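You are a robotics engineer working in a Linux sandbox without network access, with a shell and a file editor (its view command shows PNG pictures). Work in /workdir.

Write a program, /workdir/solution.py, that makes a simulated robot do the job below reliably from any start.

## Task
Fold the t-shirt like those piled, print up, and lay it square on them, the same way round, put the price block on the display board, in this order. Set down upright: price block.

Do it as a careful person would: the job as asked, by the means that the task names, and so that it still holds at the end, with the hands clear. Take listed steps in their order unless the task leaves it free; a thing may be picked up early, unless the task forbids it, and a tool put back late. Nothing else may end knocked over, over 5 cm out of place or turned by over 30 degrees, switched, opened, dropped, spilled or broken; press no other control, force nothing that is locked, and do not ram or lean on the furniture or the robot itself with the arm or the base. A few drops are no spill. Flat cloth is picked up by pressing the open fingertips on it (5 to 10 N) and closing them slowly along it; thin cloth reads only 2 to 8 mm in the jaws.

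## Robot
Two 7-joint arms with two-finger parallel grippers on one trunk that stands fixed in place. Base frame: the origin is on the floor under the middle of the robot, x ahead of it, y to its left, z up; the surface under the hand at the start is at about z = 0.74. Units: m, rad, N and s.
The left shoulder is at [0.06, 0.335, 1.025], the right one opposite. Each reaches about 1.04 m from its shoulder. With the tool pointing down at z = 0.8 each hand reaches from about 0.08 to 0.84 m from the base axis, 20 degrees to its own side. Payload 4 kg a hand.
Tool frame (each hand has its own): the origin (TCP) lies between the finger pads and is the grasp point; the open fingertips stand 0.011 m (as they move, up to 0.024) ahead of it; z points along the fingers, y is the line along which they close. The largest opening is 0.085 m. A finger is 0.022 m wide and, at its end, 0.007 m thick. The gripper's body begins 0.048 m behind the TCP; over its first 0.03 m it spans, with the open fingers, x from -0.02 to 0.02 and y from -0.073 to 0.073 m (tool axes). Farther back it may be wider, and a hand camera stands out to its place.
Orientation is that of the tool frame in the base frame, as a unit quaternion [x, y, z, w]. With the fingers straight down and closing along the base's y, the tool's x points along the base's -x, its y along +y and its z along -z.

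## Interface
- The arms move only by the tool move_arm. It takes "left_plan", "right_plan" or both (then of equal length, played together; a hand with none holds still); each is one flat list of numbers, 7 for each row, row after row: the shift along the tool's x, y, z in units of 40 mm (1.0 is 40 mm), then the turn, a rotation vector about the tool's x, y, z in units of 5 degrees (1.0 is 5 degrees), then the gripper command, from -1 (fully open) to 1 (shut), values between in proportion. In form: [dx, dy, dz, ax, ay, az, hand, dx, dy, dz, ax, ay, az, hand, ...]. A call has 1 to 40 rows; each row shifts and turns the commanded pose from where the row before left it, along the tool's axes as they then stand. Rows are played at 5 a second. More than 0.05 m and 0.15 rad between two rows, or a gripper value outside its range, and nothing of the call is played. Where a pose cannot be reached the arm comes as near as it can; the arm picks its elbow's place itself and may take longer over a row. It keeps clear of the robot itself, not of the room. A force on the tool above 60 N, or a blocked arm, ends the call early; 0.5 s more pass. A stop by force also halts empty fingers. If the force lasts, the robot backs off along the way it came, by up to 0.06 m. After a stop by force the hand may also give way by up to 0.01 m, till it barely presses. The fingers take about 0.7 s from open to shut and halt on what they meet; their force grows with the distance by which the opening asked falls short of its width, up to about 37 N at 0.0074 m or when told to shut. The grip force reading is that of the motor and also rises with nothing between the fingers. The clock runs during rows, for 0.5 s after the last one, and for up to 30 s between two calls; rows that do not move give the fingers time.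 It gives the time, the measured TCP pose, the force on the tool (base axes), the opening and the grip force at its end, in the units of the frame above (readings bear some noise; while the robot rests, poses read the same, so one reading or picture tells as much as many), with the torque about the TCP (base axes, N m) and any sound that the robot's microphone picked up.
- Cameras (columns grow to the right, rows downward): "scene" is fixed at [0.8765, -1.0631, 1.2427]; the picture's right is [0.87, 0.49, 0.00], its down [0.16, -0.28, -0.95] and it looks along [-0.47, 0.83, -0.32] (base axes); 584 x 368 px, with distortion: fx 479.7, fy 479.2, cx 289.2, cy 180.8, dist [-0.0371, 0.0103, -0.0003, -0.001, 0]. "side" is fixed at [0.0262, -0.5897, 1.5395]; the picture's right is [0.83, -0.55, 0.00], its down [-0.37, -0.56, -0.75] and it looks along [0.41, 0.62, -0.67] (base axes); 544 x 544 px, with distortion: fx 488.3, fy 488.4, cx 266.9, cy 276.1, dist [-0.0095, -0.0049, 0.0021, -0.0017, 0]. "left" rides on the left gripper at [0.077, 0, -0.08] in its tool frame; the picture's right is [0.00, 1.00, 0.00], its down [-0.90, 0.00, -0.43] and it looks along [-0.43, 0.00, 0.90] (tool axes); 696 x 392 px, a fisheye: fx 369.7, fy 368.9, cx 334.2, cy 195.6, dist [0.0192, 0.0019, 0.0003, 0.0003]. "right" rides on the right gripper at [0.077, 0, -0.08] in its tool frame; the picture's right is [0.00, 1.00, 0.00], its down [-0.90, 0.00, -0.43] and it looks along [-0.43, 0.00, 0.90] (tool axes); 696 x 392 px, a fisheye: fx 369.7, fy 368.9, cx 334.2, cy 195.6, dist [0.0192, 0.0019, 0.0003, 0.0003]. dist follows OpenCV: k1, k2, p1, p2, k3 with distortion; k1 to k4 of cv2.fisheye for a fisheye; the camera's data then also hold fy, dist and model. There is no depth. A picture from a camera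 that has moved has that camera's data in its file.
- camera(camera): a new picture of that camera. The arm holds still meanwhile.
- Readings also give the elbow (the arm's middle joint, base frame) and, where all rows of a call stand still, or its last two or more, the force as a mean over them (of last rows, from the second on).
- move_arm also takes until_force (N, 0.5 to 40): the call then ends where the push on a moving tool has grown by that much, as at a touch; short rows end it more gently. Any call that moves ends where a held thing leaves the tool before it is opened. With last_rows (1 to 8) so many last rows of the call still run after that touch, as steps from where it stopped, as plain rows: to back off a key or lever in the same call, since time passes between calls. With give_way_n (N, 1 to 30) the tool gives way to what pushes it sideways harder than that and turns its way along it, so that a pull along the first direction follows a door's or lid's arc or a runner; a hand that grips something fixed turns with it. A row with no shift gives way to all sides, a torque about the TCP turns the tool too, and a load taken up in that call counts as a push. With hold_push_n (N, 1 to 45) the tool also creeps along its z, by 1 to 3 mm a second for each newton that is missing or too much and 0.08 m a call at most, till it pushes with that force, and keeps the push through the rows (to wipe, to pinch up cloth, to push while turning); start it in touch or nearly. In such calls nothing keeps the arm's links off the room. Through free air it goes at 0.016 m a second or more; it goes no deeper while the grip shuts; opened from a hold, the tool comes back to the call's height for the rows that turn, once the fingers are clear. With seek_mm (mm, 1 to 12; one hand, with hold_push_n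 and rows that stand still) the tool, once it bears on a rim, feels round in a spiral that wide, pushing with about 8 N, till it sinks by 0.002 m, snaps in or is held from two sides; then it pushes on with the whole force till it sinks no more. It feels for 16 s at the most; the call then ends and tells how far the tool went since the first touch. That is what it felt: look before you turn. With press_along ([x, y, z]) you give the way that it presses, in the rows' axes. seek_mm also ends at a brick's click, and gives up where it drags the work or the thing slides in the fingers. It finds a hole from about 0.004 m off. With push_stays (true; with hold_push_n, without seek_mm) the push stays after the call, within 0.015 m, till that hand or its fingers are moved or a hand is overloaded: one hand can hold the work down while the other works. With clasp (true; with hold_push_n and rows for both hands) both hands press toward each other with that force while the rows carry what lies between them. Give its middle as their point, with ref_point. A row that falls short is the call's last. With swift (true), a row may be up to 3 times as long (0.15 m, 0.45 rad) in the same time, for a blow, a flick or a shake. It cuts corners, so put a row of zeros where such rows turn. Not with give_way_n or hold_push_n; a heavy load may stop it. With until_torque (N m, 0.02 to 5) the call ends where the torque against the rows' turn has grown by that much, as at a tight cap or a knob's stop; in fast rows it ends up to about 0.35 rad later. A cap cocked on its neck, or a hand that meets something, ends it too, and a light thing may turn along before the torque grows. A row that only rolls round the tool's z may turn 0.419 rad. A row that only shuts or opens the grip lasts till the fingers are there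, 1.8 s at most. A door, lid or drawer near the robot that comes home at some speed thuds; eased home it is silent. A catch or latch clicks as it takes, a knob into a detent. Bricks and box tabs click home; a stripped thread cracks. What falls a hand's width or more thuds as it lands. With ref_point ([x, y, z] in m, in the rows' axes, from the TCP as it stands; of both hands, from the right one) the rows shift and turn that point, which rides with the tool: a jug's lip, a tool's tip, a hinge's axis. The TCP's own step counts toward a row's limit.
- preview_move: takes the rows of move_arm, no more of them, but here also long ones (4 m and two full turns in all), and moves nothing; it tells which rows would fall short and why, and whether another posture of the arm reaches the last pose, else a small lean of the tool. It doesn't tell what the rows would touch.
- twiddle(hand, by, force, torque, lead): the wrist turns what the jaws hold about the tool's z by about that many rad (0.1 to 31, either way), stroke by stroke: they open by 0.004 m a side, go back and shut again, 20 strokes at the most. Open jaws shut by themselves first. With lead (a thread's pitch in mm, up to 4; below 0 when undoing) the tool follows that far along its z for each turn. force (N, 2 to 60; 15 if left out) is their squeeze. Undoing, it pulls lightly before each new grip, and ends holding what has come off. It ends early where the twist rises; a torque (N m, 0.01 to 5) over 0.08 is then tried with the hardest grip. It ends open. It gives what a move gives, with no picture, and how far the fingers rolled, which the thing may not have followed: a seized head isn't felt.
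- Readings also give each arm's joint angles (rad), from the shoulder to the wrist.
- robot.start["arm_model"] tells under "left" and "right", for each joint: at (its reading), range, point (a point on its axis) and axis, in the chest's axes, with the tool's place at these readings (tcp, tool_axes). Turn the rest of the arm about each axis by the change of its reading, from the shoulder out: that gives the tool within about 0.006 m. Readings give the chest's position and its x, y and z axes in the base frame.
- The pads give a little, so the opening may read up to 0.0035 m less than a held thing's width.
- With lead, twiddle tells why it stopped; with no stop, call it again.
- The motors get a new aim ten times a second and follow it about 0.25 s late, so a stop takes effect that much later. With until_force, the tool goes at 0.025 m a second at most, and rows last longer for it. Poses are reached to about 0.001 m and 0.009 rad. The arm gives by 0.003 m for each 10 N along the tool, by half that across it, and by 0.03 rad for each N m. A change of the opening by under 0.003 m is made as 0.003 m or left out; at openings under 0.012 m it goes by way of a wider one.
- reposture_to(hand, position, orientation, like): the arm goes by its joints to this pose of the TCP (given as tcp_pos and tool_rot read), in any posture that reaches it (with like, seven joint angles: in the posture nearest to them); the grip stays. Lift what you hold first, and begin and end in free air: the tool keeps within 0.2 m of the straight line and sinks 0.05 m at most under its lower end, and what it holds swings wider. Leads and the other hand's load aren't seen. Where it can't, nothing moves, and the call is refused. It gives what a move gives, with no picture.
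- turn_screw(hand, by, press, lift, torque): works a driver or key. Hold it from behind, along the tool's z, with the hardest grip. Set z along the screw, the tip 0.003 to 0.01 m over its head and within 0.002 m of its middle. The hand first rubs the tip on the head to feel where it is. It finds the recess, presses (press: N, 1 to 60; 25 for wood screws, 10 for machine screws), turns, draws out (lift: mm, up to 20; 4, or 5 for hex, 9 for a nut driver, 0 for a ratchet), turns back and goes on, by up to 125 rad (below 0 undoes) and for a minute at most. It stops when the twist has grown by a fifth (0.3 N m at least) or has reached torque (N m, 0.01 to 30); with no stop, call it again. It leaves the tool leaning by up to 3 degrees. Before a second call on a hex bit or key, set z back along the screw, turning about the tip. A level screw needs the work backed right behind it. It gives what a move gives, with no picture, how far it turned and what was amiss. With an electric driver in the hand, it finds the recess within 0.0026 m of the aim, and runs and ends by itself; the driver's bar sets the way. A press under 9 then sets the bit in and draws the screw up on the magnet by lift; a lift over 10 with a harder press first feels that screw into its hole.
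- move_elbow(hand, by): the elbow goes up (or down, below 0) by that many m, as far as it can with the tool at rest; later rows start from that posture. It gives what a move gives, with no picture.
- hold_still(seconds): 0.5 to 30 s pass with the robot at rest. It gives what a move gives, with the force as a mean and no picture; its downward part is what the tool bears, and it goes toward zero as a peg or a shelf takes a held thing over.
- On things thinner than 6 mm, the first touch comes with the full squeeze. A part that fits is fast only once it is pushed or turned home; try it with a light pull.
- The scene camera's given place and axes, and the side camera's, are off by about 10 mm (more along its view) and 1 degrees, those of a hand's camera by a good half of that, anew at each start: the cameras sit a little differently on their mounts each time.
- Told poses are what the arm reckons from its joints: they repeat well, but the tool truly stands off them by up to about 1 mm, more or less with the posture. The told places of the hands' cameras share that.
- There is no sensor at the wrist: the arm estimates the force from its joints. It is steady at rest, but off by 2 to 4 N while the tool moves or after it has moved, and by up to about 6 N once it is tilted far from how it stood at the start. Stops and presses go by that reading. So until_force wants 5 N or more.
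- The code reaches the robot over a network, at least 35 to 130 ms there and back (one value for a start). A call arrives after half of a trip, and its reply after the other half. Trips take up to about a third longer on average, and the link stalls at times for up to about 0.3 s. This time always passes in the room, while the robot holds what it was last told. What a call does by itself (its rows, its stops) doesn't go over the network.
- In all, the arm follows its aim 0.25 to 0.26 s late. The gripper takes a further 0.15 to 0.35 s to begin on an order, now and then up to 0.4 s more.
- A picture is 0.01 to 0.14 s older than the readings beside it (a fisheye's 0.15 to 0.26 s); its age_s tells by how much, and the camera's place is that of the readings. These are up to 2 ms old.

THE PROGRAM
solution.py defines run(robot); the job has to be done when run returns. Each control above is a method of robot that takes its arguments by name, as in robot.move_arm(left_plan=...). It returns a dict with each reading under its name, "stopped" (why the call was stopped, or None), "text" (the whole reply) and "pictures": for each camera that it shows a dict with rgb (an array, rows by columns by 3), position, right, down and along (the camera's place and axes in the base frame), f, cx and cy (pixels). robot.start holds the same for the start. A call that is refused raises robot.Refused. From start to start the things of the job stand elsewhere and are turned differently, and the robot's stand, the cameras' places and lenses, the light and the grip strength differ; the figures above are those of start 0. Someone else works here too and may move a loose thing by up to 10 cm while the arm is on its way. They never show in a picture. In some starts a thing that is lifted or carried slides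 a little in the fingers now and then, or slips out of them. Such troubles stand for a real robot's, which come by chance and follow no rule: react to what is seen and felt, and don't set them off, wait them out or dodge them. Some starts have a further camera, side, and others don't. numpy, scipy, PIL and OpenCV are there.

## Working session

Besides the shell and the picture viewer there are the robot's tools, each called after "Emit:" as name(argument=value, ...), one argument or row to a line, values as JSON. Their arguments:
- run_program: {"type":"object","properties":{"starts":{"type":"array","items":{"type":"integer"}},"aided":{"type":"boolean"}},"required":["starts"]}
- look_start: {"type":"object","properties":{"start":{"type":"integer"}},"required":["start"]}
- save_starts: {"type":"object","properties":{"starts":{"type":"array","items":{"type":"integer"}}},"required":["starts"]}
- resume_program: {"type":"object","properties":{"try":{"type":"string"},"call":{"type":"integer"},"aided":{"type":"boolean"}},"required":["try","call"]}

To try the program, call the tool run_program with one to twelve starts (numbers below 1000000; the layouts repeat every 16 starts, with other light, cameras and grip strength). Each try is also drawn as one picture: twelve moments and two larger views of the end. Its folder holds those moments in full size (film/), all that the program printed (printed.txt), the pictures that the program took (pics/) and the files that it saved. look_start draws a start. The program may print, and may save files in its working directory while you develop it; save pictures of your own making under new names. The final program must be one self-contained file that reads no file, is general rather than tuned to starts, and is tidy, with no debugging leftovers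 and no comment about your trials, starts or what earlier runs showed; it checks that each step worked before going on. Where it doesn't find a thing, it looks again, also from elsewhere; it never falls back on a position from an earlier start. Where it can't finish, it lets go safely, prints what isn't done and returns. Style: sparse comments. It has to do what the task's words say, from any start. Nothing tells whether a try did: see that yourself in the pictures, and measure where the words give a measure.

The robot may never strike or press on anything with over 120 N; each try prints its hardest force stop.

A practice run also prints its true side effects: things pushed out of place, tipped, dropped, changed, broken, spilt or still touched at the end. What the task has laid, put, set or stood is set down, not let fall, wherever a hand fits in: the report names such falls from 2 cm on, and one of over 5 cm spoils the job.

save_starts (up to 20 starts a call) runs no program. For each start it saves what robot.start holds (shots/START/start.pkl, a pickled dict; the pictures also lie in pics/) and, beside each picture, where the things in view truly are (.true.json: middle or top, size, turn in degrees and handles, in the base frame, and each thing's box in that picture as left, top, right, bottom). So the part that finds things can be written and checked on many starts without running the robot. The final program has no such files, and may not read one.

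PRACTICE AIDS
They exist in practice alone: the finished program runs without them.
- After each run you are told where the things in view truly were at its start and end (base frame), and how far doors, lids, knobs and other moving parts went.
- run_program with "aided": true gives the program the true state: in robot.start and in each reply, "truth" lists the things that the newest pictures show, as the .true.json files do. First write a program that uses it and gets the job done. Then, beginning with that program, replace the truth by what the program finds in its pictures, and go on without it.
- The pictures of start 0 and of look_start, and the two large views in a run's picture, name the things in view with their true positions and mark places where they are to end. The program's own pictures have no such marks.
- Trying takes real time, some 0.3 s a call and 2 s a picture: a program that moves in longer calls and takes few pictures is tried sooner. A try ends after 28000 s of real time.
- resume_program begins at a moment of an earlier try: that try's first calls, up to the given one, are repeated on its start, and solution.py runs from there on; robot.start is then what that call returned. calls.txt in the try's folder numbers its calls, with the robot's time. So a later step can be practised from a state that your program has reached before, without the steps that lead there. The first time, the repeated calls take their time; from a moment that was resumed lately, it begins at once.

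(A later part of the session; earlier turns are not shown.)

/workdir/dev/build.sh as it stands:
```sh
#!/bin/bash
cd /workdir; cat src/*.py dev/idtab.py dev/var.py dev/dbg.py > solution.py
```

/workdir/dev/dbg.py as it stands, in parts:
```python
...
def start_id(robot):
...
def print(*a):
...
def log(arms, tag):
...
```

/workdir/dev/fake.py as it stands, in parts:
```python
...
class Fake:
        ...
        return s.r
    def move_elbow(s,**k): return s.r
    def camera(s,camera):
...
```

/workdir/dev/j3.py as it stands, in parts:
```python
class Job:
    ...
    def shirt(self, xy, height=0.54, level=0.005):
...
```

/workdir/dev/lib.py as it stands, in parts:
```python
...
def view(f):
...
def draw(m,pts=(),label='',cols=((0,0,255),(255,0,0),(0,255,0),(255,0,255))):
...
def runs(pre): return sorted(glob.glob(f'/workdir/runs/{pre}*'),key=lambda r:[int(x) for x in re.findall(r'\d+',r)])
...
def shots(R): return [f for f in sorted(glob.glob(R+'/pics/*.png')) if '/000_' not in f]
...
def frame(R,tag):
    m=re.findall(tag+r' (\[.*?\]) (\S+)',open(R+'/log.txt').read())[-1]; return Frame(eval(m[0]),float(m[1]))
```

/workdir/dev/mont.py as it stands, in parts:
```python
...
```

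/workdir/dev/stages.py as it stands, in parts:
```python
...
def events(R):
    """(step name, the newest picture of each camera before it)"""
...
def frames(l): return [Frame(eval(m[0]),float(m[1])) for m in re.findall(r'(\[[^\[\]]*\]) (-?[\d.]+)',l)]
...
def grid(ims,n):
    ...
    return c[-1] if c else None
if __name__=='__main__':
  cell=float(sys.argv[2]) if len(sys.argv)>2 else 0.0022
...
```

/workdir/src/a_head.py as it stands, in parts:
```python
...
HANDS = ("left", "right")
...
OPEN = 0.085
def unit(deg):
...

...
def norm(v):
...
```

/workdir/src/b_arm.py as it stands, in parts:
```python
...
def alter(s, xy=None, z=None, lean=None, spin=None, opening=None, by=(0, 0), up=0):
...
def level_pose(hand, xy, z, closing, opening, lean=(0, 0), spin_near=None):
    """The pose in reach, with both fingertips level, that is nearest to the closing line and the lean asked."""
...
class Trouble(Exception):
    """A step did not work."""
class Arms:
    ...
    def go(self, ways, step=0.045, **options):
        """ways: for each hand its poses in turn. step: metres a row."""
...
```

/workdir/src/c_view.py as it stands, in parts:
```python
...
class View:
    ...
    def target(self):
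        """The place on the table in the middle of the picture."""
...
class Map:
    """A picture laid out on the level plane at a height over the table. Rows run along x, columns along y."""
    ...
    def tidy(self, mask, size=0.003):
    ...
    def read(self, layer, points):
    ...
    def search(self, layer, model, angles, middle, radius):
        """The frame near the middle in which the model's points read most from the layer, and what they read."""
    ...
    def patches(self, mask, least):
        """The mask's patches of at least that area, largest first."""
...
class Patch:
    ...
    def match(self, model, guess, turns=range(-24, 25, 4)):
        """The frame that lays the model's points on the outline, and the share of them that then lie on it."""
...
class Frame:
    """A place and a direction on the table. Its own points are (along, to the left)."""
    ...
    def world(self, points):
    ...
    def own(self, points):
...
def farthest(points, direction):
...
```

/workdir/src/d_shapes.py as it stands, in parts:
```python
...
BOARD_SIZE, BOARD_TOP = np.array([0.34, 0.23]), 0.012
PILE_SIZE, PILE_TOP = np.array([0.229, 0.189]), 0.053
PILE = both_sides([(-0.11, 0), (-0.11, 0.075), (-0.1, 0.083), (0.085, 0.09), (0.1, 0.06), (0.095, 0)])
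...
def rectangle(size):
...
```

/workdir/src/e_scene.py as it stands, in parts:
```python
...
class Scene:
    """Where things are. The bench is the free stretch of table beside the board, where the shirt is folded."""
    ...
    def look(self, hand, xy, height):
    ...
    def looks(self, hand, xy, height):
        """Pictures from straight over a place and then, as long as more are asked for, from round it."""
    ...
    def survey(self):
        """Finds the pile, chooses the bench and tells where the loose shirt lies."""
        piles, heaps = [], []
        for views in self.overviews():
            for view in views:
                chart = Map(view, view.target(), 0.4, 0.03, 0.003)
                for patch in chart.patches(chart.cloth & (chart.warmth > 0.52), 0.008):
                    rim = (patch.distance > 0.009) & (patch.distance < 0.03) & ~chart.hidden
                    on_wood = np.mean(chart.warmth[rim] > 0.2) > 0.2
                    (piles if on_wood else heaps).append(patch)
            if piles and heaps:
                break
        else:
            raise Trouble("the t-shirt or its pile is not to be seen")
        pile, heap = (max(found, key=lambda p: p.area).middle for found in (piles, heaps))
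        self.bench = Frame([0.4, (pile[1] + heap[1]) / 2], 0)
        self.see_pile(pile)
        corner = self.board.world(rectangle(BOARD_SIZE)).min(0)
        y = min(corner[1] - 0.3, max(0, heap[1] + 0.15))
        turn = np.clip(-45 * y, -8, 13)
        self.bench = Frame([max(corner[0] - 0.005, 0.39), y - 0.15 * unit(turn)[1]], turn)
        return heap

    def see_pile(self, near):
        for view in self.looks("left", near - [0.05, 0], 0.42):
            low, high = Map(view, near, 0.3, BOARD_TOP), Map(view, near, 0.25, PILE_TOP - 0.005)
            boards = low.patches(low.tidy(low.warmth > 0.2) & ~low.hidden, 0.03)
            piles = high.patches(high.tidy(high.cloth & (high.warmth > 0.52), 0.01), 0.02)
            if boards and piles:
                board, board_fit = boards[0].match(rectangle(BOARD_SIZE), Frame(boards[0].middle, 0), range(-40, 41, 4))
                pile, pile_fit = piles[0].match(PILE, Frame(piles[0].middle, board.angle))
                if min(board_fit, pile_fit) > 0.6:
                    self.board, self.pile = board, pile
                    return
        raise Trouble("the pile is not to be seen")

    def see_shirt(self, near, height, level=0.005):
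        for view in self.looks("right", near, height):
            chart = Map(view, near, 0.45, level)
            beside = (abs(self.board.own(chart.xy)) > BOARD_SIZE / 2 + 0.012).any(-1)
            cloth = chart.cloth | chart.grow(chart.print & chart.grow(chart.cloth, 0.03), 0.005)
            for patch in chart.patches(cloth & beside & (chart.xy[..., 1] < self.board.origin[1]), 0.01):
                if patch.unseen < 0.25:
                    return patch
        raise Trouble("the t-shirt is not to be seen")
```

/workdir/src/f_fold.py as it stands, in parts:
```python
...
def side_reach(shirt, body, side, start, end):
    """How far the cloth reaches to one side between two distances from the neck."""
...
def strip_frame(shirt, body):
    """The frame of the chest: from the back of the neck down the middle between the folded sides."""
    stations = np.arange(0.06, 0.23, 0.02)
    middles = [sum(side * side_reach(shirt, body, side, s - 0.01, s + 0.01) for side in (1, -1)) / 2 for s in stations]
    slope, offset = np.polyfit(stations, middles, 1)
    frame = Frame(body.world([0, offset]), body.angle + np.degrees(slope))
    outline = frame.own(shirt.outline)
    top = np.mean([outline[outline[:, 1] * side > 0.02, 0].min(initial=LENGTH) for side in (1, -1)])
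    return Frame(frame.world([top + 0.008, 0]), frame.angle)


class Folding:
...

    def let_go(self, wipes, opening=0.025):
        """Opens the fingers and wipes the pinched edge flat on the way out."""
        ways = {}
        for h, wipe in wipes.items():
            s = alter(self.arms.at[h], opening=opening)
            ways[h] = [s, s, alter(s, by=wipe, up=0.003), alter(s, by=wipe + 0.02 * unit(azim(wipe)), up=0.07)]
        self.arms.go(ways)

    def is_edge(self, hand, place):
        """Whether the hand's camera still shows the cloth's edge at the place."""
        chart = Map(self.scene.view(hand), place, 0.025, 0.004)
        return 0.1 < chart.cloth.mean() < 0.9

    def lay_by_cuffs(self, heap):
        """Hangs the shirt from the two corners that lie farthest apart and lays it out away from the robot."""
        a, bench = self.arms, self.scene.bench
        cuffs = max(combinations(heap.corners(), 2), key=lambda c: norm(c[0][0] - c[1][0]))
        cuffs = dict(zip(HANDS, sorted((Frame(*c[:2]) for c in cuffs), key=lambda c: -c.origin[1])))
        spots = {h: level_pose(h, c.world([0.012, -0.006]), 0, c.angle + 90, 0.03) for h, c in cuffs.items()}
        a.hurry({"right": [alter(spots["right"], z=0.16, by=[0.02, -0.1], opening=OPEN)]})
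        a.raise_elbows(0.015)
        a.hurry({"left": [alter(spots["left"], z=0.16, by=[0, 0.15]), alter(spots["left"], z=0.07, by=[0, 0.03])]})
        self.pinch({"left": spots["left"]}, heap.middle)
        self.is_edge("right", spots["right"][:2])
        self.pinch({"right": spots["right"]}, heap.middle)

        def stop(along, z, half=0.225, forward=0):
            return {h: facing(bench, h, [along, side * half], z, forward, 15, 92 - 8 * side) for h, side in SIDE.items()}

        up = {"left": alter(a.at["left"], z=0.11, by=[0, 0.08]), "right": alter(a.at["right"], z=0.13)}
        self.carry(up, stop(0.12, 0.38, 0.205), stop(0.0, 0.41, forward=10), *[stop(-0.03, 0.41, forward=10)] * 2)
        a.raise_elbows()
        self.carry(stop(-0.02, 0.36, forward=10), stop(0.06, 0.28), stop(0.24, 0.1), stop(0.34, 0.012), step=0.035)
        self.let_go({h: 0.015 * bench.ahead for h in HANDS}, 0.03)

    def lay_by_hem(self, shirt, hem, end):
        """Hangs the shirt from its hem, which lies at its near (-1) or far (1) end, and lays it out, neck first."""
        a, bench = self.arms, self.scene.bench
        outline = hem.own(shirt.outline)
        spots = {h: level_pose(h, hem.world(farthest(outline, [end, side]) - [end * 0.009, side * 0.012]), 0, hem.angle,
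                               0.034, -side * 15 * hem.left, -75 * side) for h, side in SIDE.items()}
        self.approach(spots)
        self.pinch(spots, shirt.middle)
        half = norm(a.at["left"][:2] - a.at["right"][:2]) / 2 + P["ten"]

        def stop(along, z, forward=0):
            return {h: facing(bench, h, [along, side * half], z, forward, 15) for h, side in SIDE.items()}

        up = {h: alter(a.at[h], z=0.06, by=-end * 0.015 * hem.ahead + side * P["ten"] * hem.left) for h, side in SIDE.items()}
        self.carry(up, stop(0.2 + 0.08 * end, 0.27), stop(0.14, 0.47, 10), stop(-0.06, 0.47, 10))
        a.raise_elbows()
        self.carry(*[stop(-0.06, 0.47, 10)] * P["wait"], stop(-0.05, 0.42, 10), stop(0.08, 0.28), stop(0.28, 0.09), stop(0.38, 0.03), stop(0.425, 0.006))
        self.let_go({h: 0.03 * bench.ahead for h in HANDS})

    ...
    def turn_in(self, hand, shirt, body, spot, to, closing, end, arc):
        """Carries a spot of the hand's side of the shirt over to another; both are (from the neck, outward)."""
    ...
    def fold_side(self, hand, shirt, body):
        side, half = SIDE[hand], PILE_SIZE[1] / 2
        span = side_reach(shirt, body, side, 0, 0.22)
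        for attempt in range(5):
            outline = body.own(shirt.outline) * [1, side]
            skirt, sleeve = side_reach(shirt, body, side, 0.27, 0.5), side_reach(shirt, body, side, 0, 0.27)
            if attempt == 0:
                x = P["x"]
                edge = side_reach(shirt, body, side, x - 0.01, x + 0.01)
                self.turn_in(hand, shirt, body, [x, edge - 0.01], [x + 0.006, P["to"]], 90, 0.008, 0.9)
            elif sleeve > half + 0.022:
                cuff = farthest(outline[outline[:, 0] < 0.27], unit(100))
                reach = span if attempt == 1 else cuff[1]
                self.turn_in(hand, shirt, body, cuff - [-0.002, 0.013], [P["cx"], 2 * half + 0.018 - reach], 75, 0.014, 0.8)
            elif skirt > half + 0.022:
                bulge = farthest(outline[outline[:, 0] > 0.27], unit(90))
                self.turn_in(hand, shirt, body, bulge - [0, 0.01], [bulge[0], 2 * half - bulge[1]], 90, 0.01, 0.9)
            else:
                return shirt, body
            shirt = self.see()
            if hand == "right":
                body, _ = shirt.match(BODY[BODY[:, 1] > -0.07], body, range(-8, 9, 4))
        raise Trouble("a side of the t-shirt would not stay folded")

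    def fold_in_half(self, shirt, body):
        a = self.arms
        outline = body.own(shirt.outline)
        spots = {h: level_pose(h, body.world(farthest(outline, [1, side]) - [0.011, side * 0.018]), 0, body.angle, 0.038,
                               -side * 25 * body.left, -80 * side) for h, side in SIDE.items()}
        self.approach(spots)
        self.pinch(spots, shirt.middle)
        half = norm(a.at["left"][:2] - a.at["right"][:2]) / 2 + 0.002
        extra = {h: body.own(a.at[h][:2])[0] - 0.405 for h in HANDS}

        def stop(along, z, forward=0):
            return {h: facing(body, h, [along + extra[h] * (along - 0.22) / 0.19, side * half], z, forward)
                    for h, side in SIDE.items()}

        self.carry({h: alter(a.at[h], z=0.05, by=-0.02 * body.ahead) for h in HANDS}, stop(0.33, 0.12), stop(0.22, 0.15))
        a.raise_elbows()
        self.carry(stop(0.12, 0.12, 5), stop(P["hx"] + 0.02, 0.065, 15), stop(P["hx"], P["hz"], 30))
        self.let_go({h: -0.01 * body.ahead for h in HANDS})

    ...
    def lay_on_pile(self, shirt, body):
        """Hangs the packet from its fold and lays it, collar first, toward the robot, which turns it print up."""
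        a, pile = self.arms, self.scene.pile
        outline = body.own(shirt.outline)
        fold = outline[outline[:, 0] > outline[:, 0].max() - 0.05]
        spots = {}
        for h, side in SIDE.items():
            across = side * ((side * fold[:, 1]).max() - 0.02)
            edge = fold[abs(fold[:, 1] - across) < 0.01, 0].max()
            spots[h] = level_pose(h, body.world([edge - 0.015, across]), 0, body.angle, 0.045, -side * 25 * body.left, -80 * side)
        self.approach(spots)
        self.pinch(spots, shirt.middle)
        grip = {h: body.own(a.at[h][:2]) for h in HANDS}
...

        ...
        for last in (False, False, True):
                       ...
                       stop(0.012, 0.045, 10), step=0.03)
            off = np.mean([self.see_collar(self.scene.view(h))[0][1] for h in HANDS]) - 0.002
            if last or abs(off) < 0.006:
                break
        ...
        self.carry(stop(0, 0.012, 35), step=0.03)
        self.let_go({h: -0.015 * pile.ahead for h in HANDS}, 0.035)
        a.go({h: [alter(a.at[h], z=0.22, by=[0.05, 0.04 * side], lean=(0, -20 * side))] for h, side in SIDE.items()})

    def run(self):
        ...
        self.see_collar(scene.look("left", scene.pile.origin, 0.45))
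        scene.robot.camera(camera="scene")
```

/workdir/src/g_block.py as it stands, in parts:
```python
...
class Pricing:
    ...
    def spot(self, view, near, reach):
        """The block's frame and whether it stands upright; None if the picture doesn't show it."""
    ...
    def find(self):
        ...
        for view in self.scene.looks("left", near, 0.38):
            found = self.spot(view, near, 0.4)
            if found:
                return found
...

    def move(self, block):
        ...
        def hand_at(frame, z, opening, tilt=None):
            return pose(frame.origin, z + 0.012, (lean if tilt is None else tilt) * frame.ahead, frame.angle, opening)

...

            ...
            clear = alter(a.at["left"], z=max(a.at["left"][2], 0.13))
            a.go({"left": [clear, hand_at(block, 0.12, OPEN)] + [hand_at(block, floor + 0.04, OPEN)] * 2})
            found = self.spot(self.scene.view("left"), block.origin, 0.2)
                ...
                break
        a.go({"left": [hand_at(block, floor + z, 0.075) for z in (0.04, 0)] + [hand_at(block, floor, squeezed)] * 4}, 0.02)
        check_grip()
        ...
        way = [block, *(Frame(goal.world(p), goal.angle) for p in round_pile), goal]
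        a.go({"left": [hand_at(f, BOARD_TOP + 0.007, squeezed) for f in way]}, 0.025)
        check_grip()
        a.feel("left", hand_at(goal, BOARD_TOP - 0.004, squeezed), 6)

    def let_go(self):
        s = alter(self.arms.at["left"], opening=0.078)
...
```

View /tmp/m2.jpg

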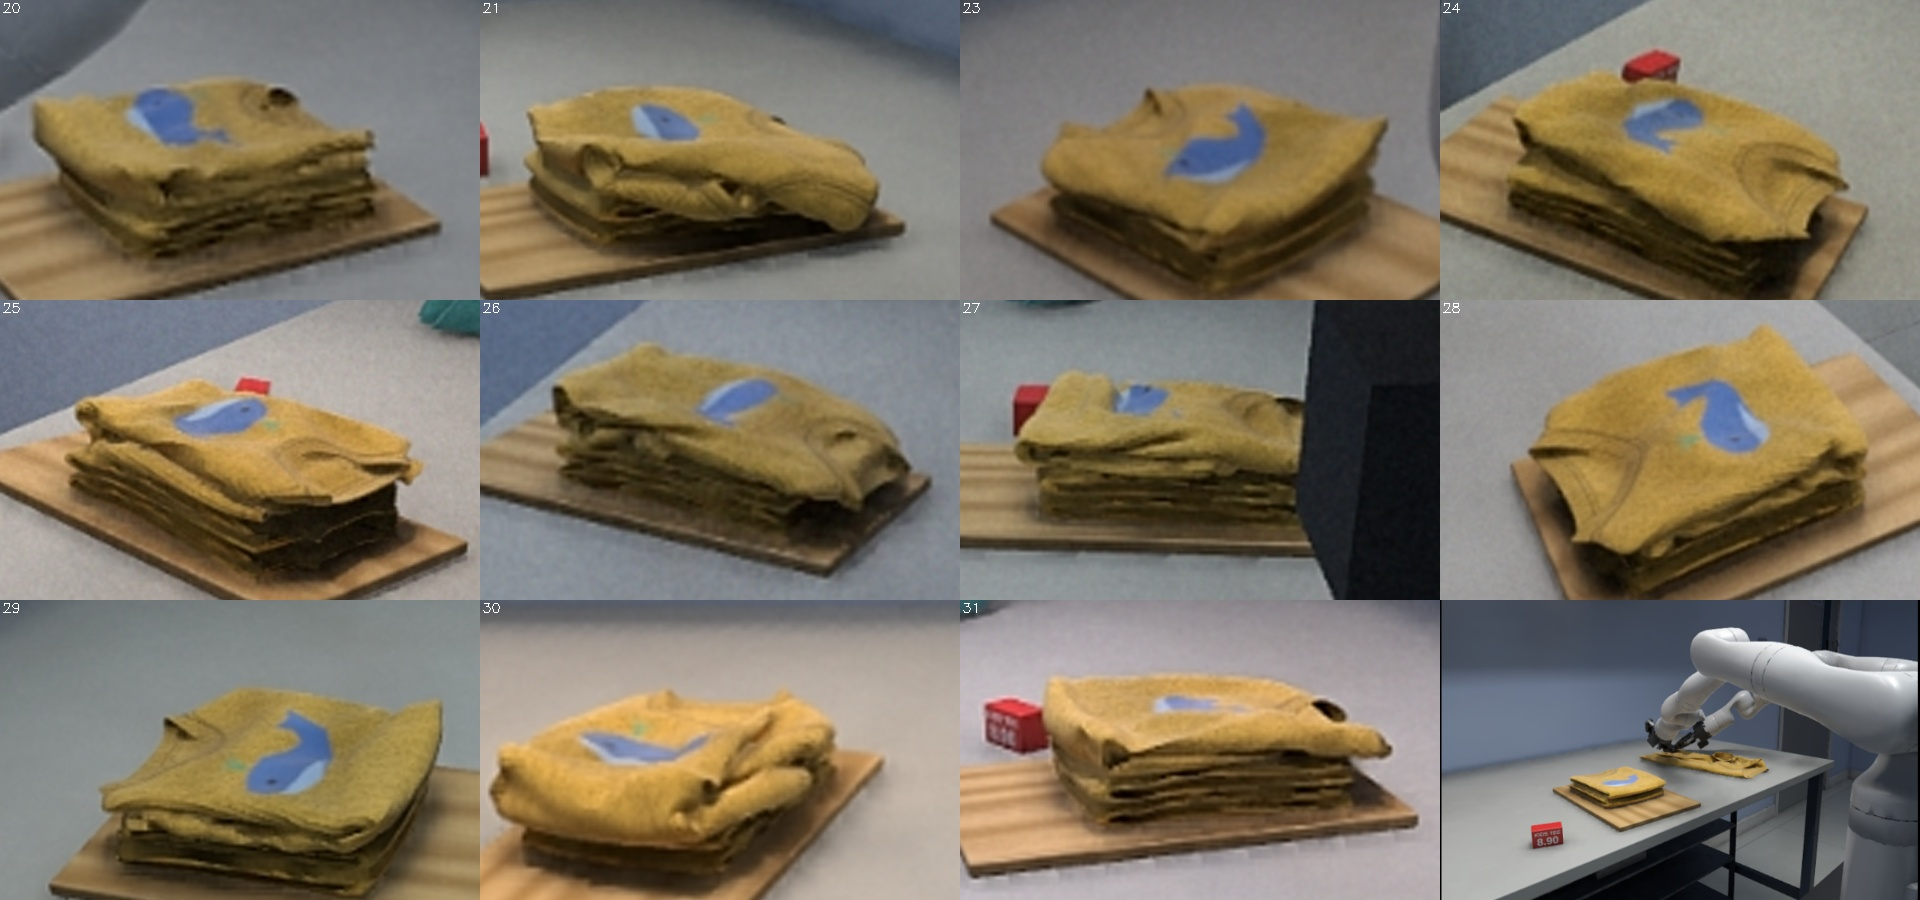

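```bash
cd /workdir && cat > /tmp/a.py <<'E'
exec(open('/workdir/dev/lib.py').read())
for R in runs('012')+runs('013')+runs('016'):
    L=open(R+'/log.txt').read().split('\n')
    if not any(l.startswith(('packet','>lay_on')) for l in L): continue
    P=[i for i,l in enumerate(L) if l.startswith('pinch')]; i=P[-1]
    def T(l):
        m=re.search(r'(\[\[.*\]\]) (\[.*\]) (\S+) (\S+)',l); return np.array(eval(m.group(1))+[eval(m.group(2))]),float(m.group(4))
    be=T([l for l in L[:i] if 'truth' in l][-1])[0]; aft=[l for l in L[i:] if 'truth' in l]
    if len(aft)<2: continue
    af,top=T(aft[-2]); p=frame(R,'pile'); b=frame(R,'strip(?:_frame)?')
    w=re.findall(r'w=(\S+)',L[i+1]); at=np.array([eval(x) for x in re.findall(r'at=(\[.*?\])',L[i])]); h=np.array([eval(x) for x in re.findall(r'at=(\[.*?\])',L[P[-2]])])
    g=b.own(at[:,:2]); hang=g[:,0].mean()
    f=lambda x:np.round(np.array(x)*1000).astype(int).tolist()
    print(R.split('/')[-1][:3],R.split('start')[1].rjust(2),'w',*w,'hemW',f(norm(h[0]-h[1])+0.036),'grip',f(g[:,1]),'hem before',f(b.own(be[:2,:2]).T[::-1]),'after',f(p.own(af[:2,:2])[:,1]),'z',f(af[:2,2]-0.793),'longer',f(p.own(af[4,:2])[0]-0.008-hang/2+b.own(be[4,:2])[0]),'top',f(top-0.793))
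E
python3 /tmp/a.py
```

```text
012  0 w hemW 153 grip [76, -42] hem before [[22, -27], [27, 38]] after [46, -22] z [2, 6] longer 10 top 47
012  1 w hemW 152 grip [85, -74] hem before [[25, -37], [7, 15]] after [118, -65] z [-23, 11] longer 6 top 38
012  4 w hemW 158 grip [93, -67] hem before [[24, -30], [13, 17]] after [120, -61] z [-16, 2] longer 5 top 42
012  5 w hemW 167 grip [85, -80] hem before [[27, -33], [28, 20]] after [43, -64] z [9, 4] longer 2 top 39
012  7 w hemW 160 grip [65, -64] hem before [[17, -24], [19, 7]] after [64, -30] z [3, 11] longer 1 top 49
012  8 w hemW 157 grip [59, -60] hem before [[30, -45], [13, 17]] after [52, -40] z [10, 18] longer 3 top 44
012 11 w hemW 146 grip [50, -56] hem before [[29, -25], [20, 18]] after [42, -17] z [5, 2] longer 5 top 51
012 13 w hemW 157 grip [91, -82] hem before [[31, -39], [56, 51]] after [102, -71] z [-22, 2] longer 12 top 41
012 14 w hemW 142 grip [54, -55] hem before [[13, -28], [5, 2]] after [48, -38] z [5, 5] longer 10 top 41
012 16 w hemW 155 grip [91, -72] hem before [[15, -64], [38, 53]] after [16, -68] z [8, 12] longer -5 top 39
013  0 w hemW 156 grip [69, -78] hem before [[27, -90], [14, 21]] after [47, -96] z [2, 18] longer 5 top 40
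013  1 w hemW 144 grip [74, -73] hem before [[23, -29], [-11, -5]] after [64, -56] z [1, 16] longer 7 top 39
013  4 w hemW 116 grip [59, -55] hem before [[-44, 8], [17, 9]] after [-32, -7] z [2, 2] longer 1 top 48
013  5 w hemW 94 grip [69, -59] hem before [[35, -80], [59, 33]] after [35, -97] z [5, 10] longer 0 top 44
013  6 w hemW 180 grip [67, -88] hem before [[48, -124], [55, 101]] after [85, -129] z [13, -43] longer 7 top 36
013  7 w hemW 143 grip [90, -68] hem before [[5, -42], [30, 21]] after [65, -73] z [5, 10] longer 6 top 43
013  8 w hemW 130 grip [80, -75] hem before [[31, -25], [31, 47]] after [46, -60] z [2, 4] longer 1 top 43
013  9 w hemW 140 grip [73, -45] hem before [[55, -62], [75, 48]] after [54, -82] z [4, 11] longer 19 top 50
013 11 w hemW 94 grip [65, -82] hem before [[-5, -23], [28, 54]] after [35, -38] z [2, 4] longer -6 top 45
013 13 w hemW 151 grip [76, -90] hem before [[10, -39], [46, 27]] after [35, -71] z [13, 7] longer 2 top 39
013 14 w hemW 142 grip [84, -67] hem before [[44, -63], [43, 51]] after [54, -63] z [6, 10] longer -3 top 42
013 16 w hemW 142 grip [80, -72] hem before [[8, -15], [26, 13]] after [56, -50] z [2, 3] longer 8 top 43
016 20 w 6.3 6.0 hemW 165 grip [88, -69] hem before [[27, -30], [35, 46]] after [54, -78] z [16, 9] longer -3 top 39
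016 21 w 5.2 2.8 hemW 155 grip [89, -75] hem before [[12, -37], [32, 35]] after [71, -94] z [11, -4] longer 8 top 42
016 23 w 5.3 6.4 hemW 156 grip [81, -82] hem before [[25, -39], [26, 17]] after [60, -59] z [10, 3] longer 4 top 43
016 24 w 5.8 4.5 hemW 129 grip [73, -49] hem before [[13, -17], [5, 35]] after [58, -32] z [2, 4] longer 3 top 44
016 25 w 5.2 6.4 hemW 151 grip [71, -70] hem before [[6, -34], [45, 28]] after [70, -47] z [2, 7] longer 7 top 39
016 26 w 5.1 5.4 hemW 157 grip [91, -67] hem before [[16, -44], [51, 49]] after [70, -65] z [13, 5] longer 8 top 44
016 27 w 6.8 8.4 hemW 141 grip [79, -65] hem before [[-1, -24], [18, 9]] after [16, -44] z [5, 4] longer 3 top 37
016 28 w 4.3 5.9 hemW 168 grip [87, -84] hem before [[27, -55], [-1, 3]] after [62, -68] z [9, 4] longer 7 top 39
016 29 w 5.6 6.4 hemW 169 grip [71, -80] hem before [[26, -51], [16, 13]] after [56, -95] z [2, 6] longer 8 top 39
016 30 w 6.7 5.1 hemW 157 grip [70, -80] hem before [[30, -24], [27, 35]] after [93, -67] z [-21, 2] longer 5 top 50
016 31 w 3.5 5.8 hemW 156 grip [81, -68] hem before [[21, -29], [44, 46]] after [115, -43] z [-39, 7] longer 8 top 40
```

```bash
cd /workdir && cat > dev/off.py <<'E'
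exec(open('/workdir/dev/stages.py').read().split('if __name__')[0])
for f in ('e_scene','f_fold','g_block'): exec(open(f'/workdir/src/{f}.py').read())
mm=lambda x:np.round(np.array(x)*1000).astype(int).tolist()
def scene_of(R):
    sc=Scene.__new__(Scene); sc.bench=frame(R,'bench'); sc.board=frame(R,'board'); sc.pile=frame(R,'pile'); sc.arms=None; return sc
def see(sc,f,lev=0.005):
    v=view(f); sc.looks=lambda *a:[v]; return sc.see_shirt(v.target(),0,lev)
def truth_of(f):
    R=os.path.dirname(os.path.dirname(f)); l=[l for l in open(R+'/log.txt') if l.startswith('   pic')][shots(R).index(f)]
    m=re.search(r'(\[\[.*\]\]) (\[.*\]) (\S+) (\S+)',l)
    return (np.array(eval(m.group(1))+[eval(m.group(2))]),float(m.group(4))) if m else None
E
sed -i "s/m=re.findall(tag+r' (/m=re.findall(r'(?<![_>])'+tag+r' (/" dev/lib.py
cat > /tmp/a.py <<'E'
exec(open('/workdir/dev/off.py').read())
ims=[]
for R in runs('016'):
    E=events(R); sc=scene_of(R)
    e=[e for e in E if e[0]=='>fold_in_half'][-1]; b=frames(e[2])[0]; s0=b.own(see(sc,e[1]['right'],0.008).outline); T0=truth_of(e[1]['right'])[0]
    f=[x for x in shots(R) if 'left' in x][0]; ims.append(draw(Map(view(f),sc.board.origin-[0.2,0.1],0.2,0,0.0015),[np.array([sc.board.origin+[-0.2,y] for y in np.arange(-0.3,0.1,0.03)])],R[-2:]))
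    e=[e for e in E if e[0]=='>lay_on_pile']
    if not e: continue
    e=e[-1]; sh=see(sc,e[1]['right'],0.012); s1=b.own(sh.outline); T1=truth_of(e[1]['right'])[0]
    print(R[-2:],list(eval(E[0][2]).values())[-2:],'strip',mm([s0[:,0].min(),s0[:,0].max()]),'hem',mm(b.own(T0[:2,:2])[:,0]),'neck',mm(b.own(T0[4,:2])),'slid',mm(b.own(T1[4,:2])-b.own(T0[4,:2])),'packet',mm(s1[:,0].min()),[mm(s1[abs(s1[:,1]-y)<0.01,0].max()) for y in(0.06,0,-0.06)],'hem',mm(b.own(T1[:2,:2])[:,0]),'W',[mm([side_reach(sh,b,s,x-0.02,x+0.02) for s in(1,-1)]) for x in(0.05,0.11,0.18)])
for R in runs('013'):
    if R.split('start')[1] in('0','1'):
        sc=scene_of(R); f=[x for x in shots(R) if 'left' in x][0]; ims.append(draw(Map(view(f),sc.board.origin-[0.2,0.1],0.2,0,0.0015),[np.array([sc.board.origin+[-0.2,y] for y in np.arange(-0.3,0.1,0.03)])],R[-2:]))
cv2.imwrite('/tmp/m2.jpg',grid(ims,7))
E
python3 /tmp/a.py
```

```text
20 [0.056, 0.024] strip [-15, 429] hem [406, 411] neck [-3, 3] slid [10, -1] packet 0 [217, 217, 210] hem [35, 46] W [[108, 85], [108, 88], [108, 90]]
21 [0.056, 0.03] strip [-11, 424] hem [399, 400] neck [-6, -5] slid [4, -3] packet -7 [218, 221, 224] hem [32, 35] W [[90, 92], [102, 94], [110, 96]]
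23 [0.056, 0.024] strip [-12, 429] hem [407, 410] neck [-5, -4] slid [7, 5] packet -5 [213, 214, 213] hem [26, 17] W [[96, 98], [101, 103], [101, 104]]
24 [0.048, 0.024] strip [-14, 425] hem [403, 396] neck [-5, 8] slid [4, -11] packet -6 [205, 212, 223] hem [5, 35] W [[86, 92], [90, 88], [94, 72]]
25 [0.048, 0.03] strip [-9, 429] hem [412, 419] neck [1, -5] slid [1, -2] packet -6 [193, 194, 197] hem [45, 28] W [[89, 97], [92, 94], [91, 90]]
26 [0.048, 0.03] strip [-18, 422] hem [404, 400] neck [-7, 6] slid [2, -5] packet -12 [223, 226, 227] hem [51, 49] W [[96, 96], [100, 95], [111, 89]]
27 [0.048, 0.024] strip [-16, 421] hem [410, 404] neck [0, 8] slid [3, -8] packet -5 [205, 207, 209] hem [18, 9] W [[89, 85], [94, 88], [100, 85]]
28 [0.048, 0.024] strip [-10, 426] hem [406, 407] neck [-5, -6] slid [3, -4] packet -8 [207, 210, 210] hem [-1, 3] W [[94, 104], [101, 105], [106, 105]]
29 [0.048, 0.03] strip [-11, 428] hem [409, 416] neck [1, 10] slid [8, 1] packet -4 [213, 213, 211] hem [16, 13] W [[96, 103], [97, 100], [93, 99]]
30 [0.056, 0.03] strip [-11, 426] hem [413, 405] neck [0, 1] slid [6, -3] packet -2 [223, 224, 223] hem [27, 35] W [[93, 96], [95, 98], [92, 99]]
31 [0.056, 0.024] strip [-12, 426] hem [398, 403] neck [-6, 1] slid [5, -9] packet -5 [222, 228, 230] hem [44, 46] W [[93, 91], [101, 90], [101, 90]]
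```

View /tmp/m2.jpg

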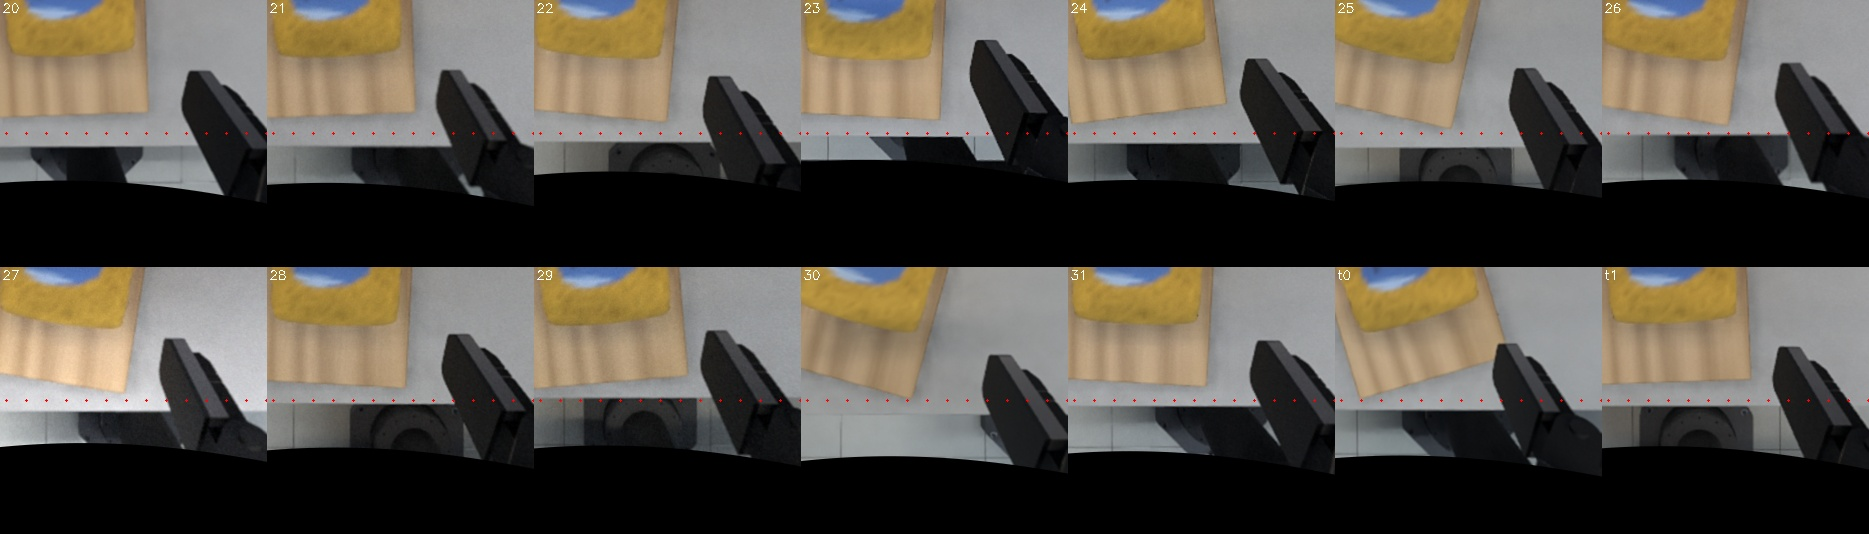

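```bash
cd /workdir && mkdir -p dev/v016 && cp src/*.py dev/v016/ && python3 - <<'E'
def sub(p,*pairs):
    t=open(p).read()
    for a,b in pairs:
        assert t.count(a)==1,(p,a,t.count(a)); t=t.replace(a,b)
    open(p,'w').write(t)
open('dev/ed.py','w').write('''def sub(p,*pairs):
    t=open(p).read()
    for a,b in pairs:
        assert t.count(a)==1,(p,a,t.count(a)); t=t.replace(a,b)
    open(p,'w').write(t)
def between(p,a,b,new):
    t=open(p).read(); assert t.count(a)==1,(a,t.count(a)); i=t.index(a); j=t.index(b,i+1) if b else len(t)
    open(p,'w').write(t[:i]+new+t[j:])
''')
exec(open('dev/ed.py').read())
sub('src/e_scene.py',("max(corner[0] - 0.005, 0.39)","max(self.board.origin[0] - 0.225, 0.39)"),
('''        corner = self.board.world(rectangle(BOARD_SIZE)).min(0)
        y = min(corner[1] - 0.3, max(0, heap[1] + 0.15))''','''        y = min(self.board.world(rectangle(BOARD_SIZE))[:, 1].min() - 0.3, max(0, heap[1] + 0.15))'''))
between('src/e_scene.py','    def see_pile(','    def see_shirt(','''    def see_board(self, view, near):
        """Takes the board's place from the picture. False if it doesn't show it."""
        chart = Map(view, near, 0.3, BOARD_TOP)
        for patch in chart.patches(chart.tidy(chart.warmth > 0.2) & ~chart.hidden, 0.03):
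            board, share = patch.match(rectangle(BOARD_SIZE), Frame(patch.middle, 0), range(-40, 41, 4))
            if share > 0.55:
                self.board = board
                return True
        return False

    def see_pile(self, near):
        for view in self.looks("left", near - [0.05, 0], 0.42):
            if self.see_board(view, near):
                chart = Map(view, near, 0.25, PILE_TOP - 0.005)
                for patch in chart.patches(chart.tidy(chart.cloth & (chart.warmth > 0.52), 0.01), 0.02):
                    self.pile, share = patch.match(PILE, Frame(patch.middle, self.board.angle))
                    if share > 0.6:
                        return
        raise Trouble("the pile is not to be seen")

''')
between('src/f_fold.py','    def let_go(','    def is_edge(','''    def let_go(self, wipes, opening=0.025, rise=0.003):
        """Opens the fingers and wipes the pinched edge flat on the way out."""
        ways = {}
        for h, wipe in wipes.items():
            s = alter(self.arms.at[h], opening=opening)
            ways[h] = [s, s, s, alter(s, by=wipe, up=rise), alter(s, by=wipe * (1 + 0.02 / (norm(wipe) + 1e-6)), up=0.07)]
        self.arms.go(ways)

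''')
between('src/f_fold.py','            if attempt == 0:\n','            elif skirt >','''            if attempt == 0 and P["o"] == "sc":
                edge = side_reach(shirt, body, side, 0.37, 0.39)
                self.turn_in(hand, shirt, body, [0.38, edge - 0.01], [0.386, P["to"]], 90, 0.008, 0.9)
            elif attempt == 1 and P["o"] == "cs":
                corner = farthest(outline, [1, 1]) - [0.03, 0.011]
                self.turn_in(hand, shirt, body, corner, [0.405, P["to"] + 0.005], 90, 0.008, 0.9)
            elif sleeve > half + 0.022:
                cuff = farthest(outline[outline[:, 0] < 0.27], unit(100))
                reach = span if attempt <= 1 else cuff[1]
                self.turn_in(hand, shirt, body, cuff - [-0.002, 0.013], [0.108, 2 * P["half"] + 0.018 - reach], 75, 0.016, P["arc"])
''')
sub('src/f_fold.py',('''stop(0.12, 0.12, 5), stop(P["hx"] + 0.02, 0.065, 15), stop(P["hx"], P["hz"], 30))
        self.let_go({h: -0.01 * body.ahead for h in HANDS})''','''stop(0.11, 0.12, 5), stop(P["hx"] + 0.025, 0.065, 10), stop(P["hx"], 0.024, 15))
        self.let_go({h: np.zeros(2) for h in HANDS}, 0.035)'''),
('stop(0.24, 0.1), stop(0.34, 0.012)','stop(0.25, 0.1), stop(0.36, 0.012)'),
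('''        a, pile = self.arms, self.scene.pile
        outline''','''        a, pile = self.arms, self.scene.pile
        body = at_neck(shirt, body)
        outline'''),
('''    frame = Frame(body.world([0, offset]), body.angle + np.degrees(slope))
    outline = frame.own(shirt.outline)
''','''    return at_neck(shirt, Frame(body.world([0, offset]), body.angle + np.degrees(slope)))


def at_neck(shirt, frame):
    """The frame, slid along itself to the back of the neck."""
    outline = frame.own(shirt.outline)
'''),
('abs(off) < 0.006','abs(off) < 0.008'),('for h in HANDS]) - 0.002','for h in HANDS])'),
('''self.let_go({h: -0.015 * pile.ahead for h in HANDS}, 0.035)''','''self.let_go({h: -P["wipe"][0] * pile.ahead for h in HANDS}, 0.035, P["wipe"][1])'''),
('''        scene.robot.camera(camera="scene")
''','''        scene.robot.camera(camera="scene")
        if P["press"]:
            for y in (0.055, -0.055, 0):
                s = level_pose("left", scene.pile.world([-0.095, y]), PILE_TOP + 0.005, scene.pile.angle + 90, 0.025, spin_near=0)
                self.arms.go({"left": [alter(s, up=0.06), s, s, s]}, 0.03)
                log(self.arms, "block")
                self.arms.go({"left": [alter(s, up=0.06)]})
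            scene.look("left", scene.pile.origin, 0.45)
            scene.robot.camera(camera="scene")
'''))
sub('src/g_block.py',('z + 0.012,','z + 0.007,'),('BOARD_TOP + 0.007, squeezed) for f in way]}, 0.025)','0.04, squeezed) for f in way]}, 0.025)\n        self.scene.view("left")'),
('''            found = self.spot(view, near, 0.4)
''','''            found = self.scene.see_board(view, near) and self.spot(view, near, 0.4)
'''),('floor + 0.04, OPEN','floor + 0.045, OPEN'),('for z in (0.04, 0)','for z in (0.045, 0)'),
('''BOARD_TOP - 0.004, squeezed), 6)
''','''BOARD_TOP - 0.004, squeezed), 6)
        log(a, "block")
'''))
E
cat > dev/var.py <<'E'

_run0 = run
def run(robot):
    global P
    k = start_id(robot)
    P = dict(o=("sc", "cs")[k % 2], to=(0.018, 0.026)[k // 2 % 2], half=(0.086, 0.091)[k // 3 % 2], arc=(0.6, 0.8)[(k + 1) // 2 % 2], hx=(0.022, 0.032)[k // 6 % 2], wipe=((0.015, 0.003), (0.04, 0.008), (0.04, 0.016))[k % 3], press=k % 4 < 2)
    print(P)
    _run0(robot)
E
dev/build.sh; for k in 32 33; do python3 dev/fake.py $k | tail -3; done
```

```text
KeyError: 'ten'


AttributeError: 'Fake' object has no attribute 'reposture_to'
```

```bash
cd /workdir && sed -i 's/P\["ten"\]/0.007/g; s/\*\[stop(-0.06, 0.47, 10)\] \* P\["wait"\], //' src/f_fold.py && sed -i 's/    def move_elbow(s,\*\*k): return s.r/    def move_elbow(s,**k): return s.r\n    reposture_to=move_elbow/' dev/fake.py && dev/build.sh; for k in 32 33 35; do python3 dev/fake.py $k | tail -3; done
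```

```text
find [0.377, 0.211] 16.4 True #94
END real 5

find [0.51, 0.111] 1.6 True #121
END real 5

find [0.459, 0.211] -7.1 True #97
END real 5
```

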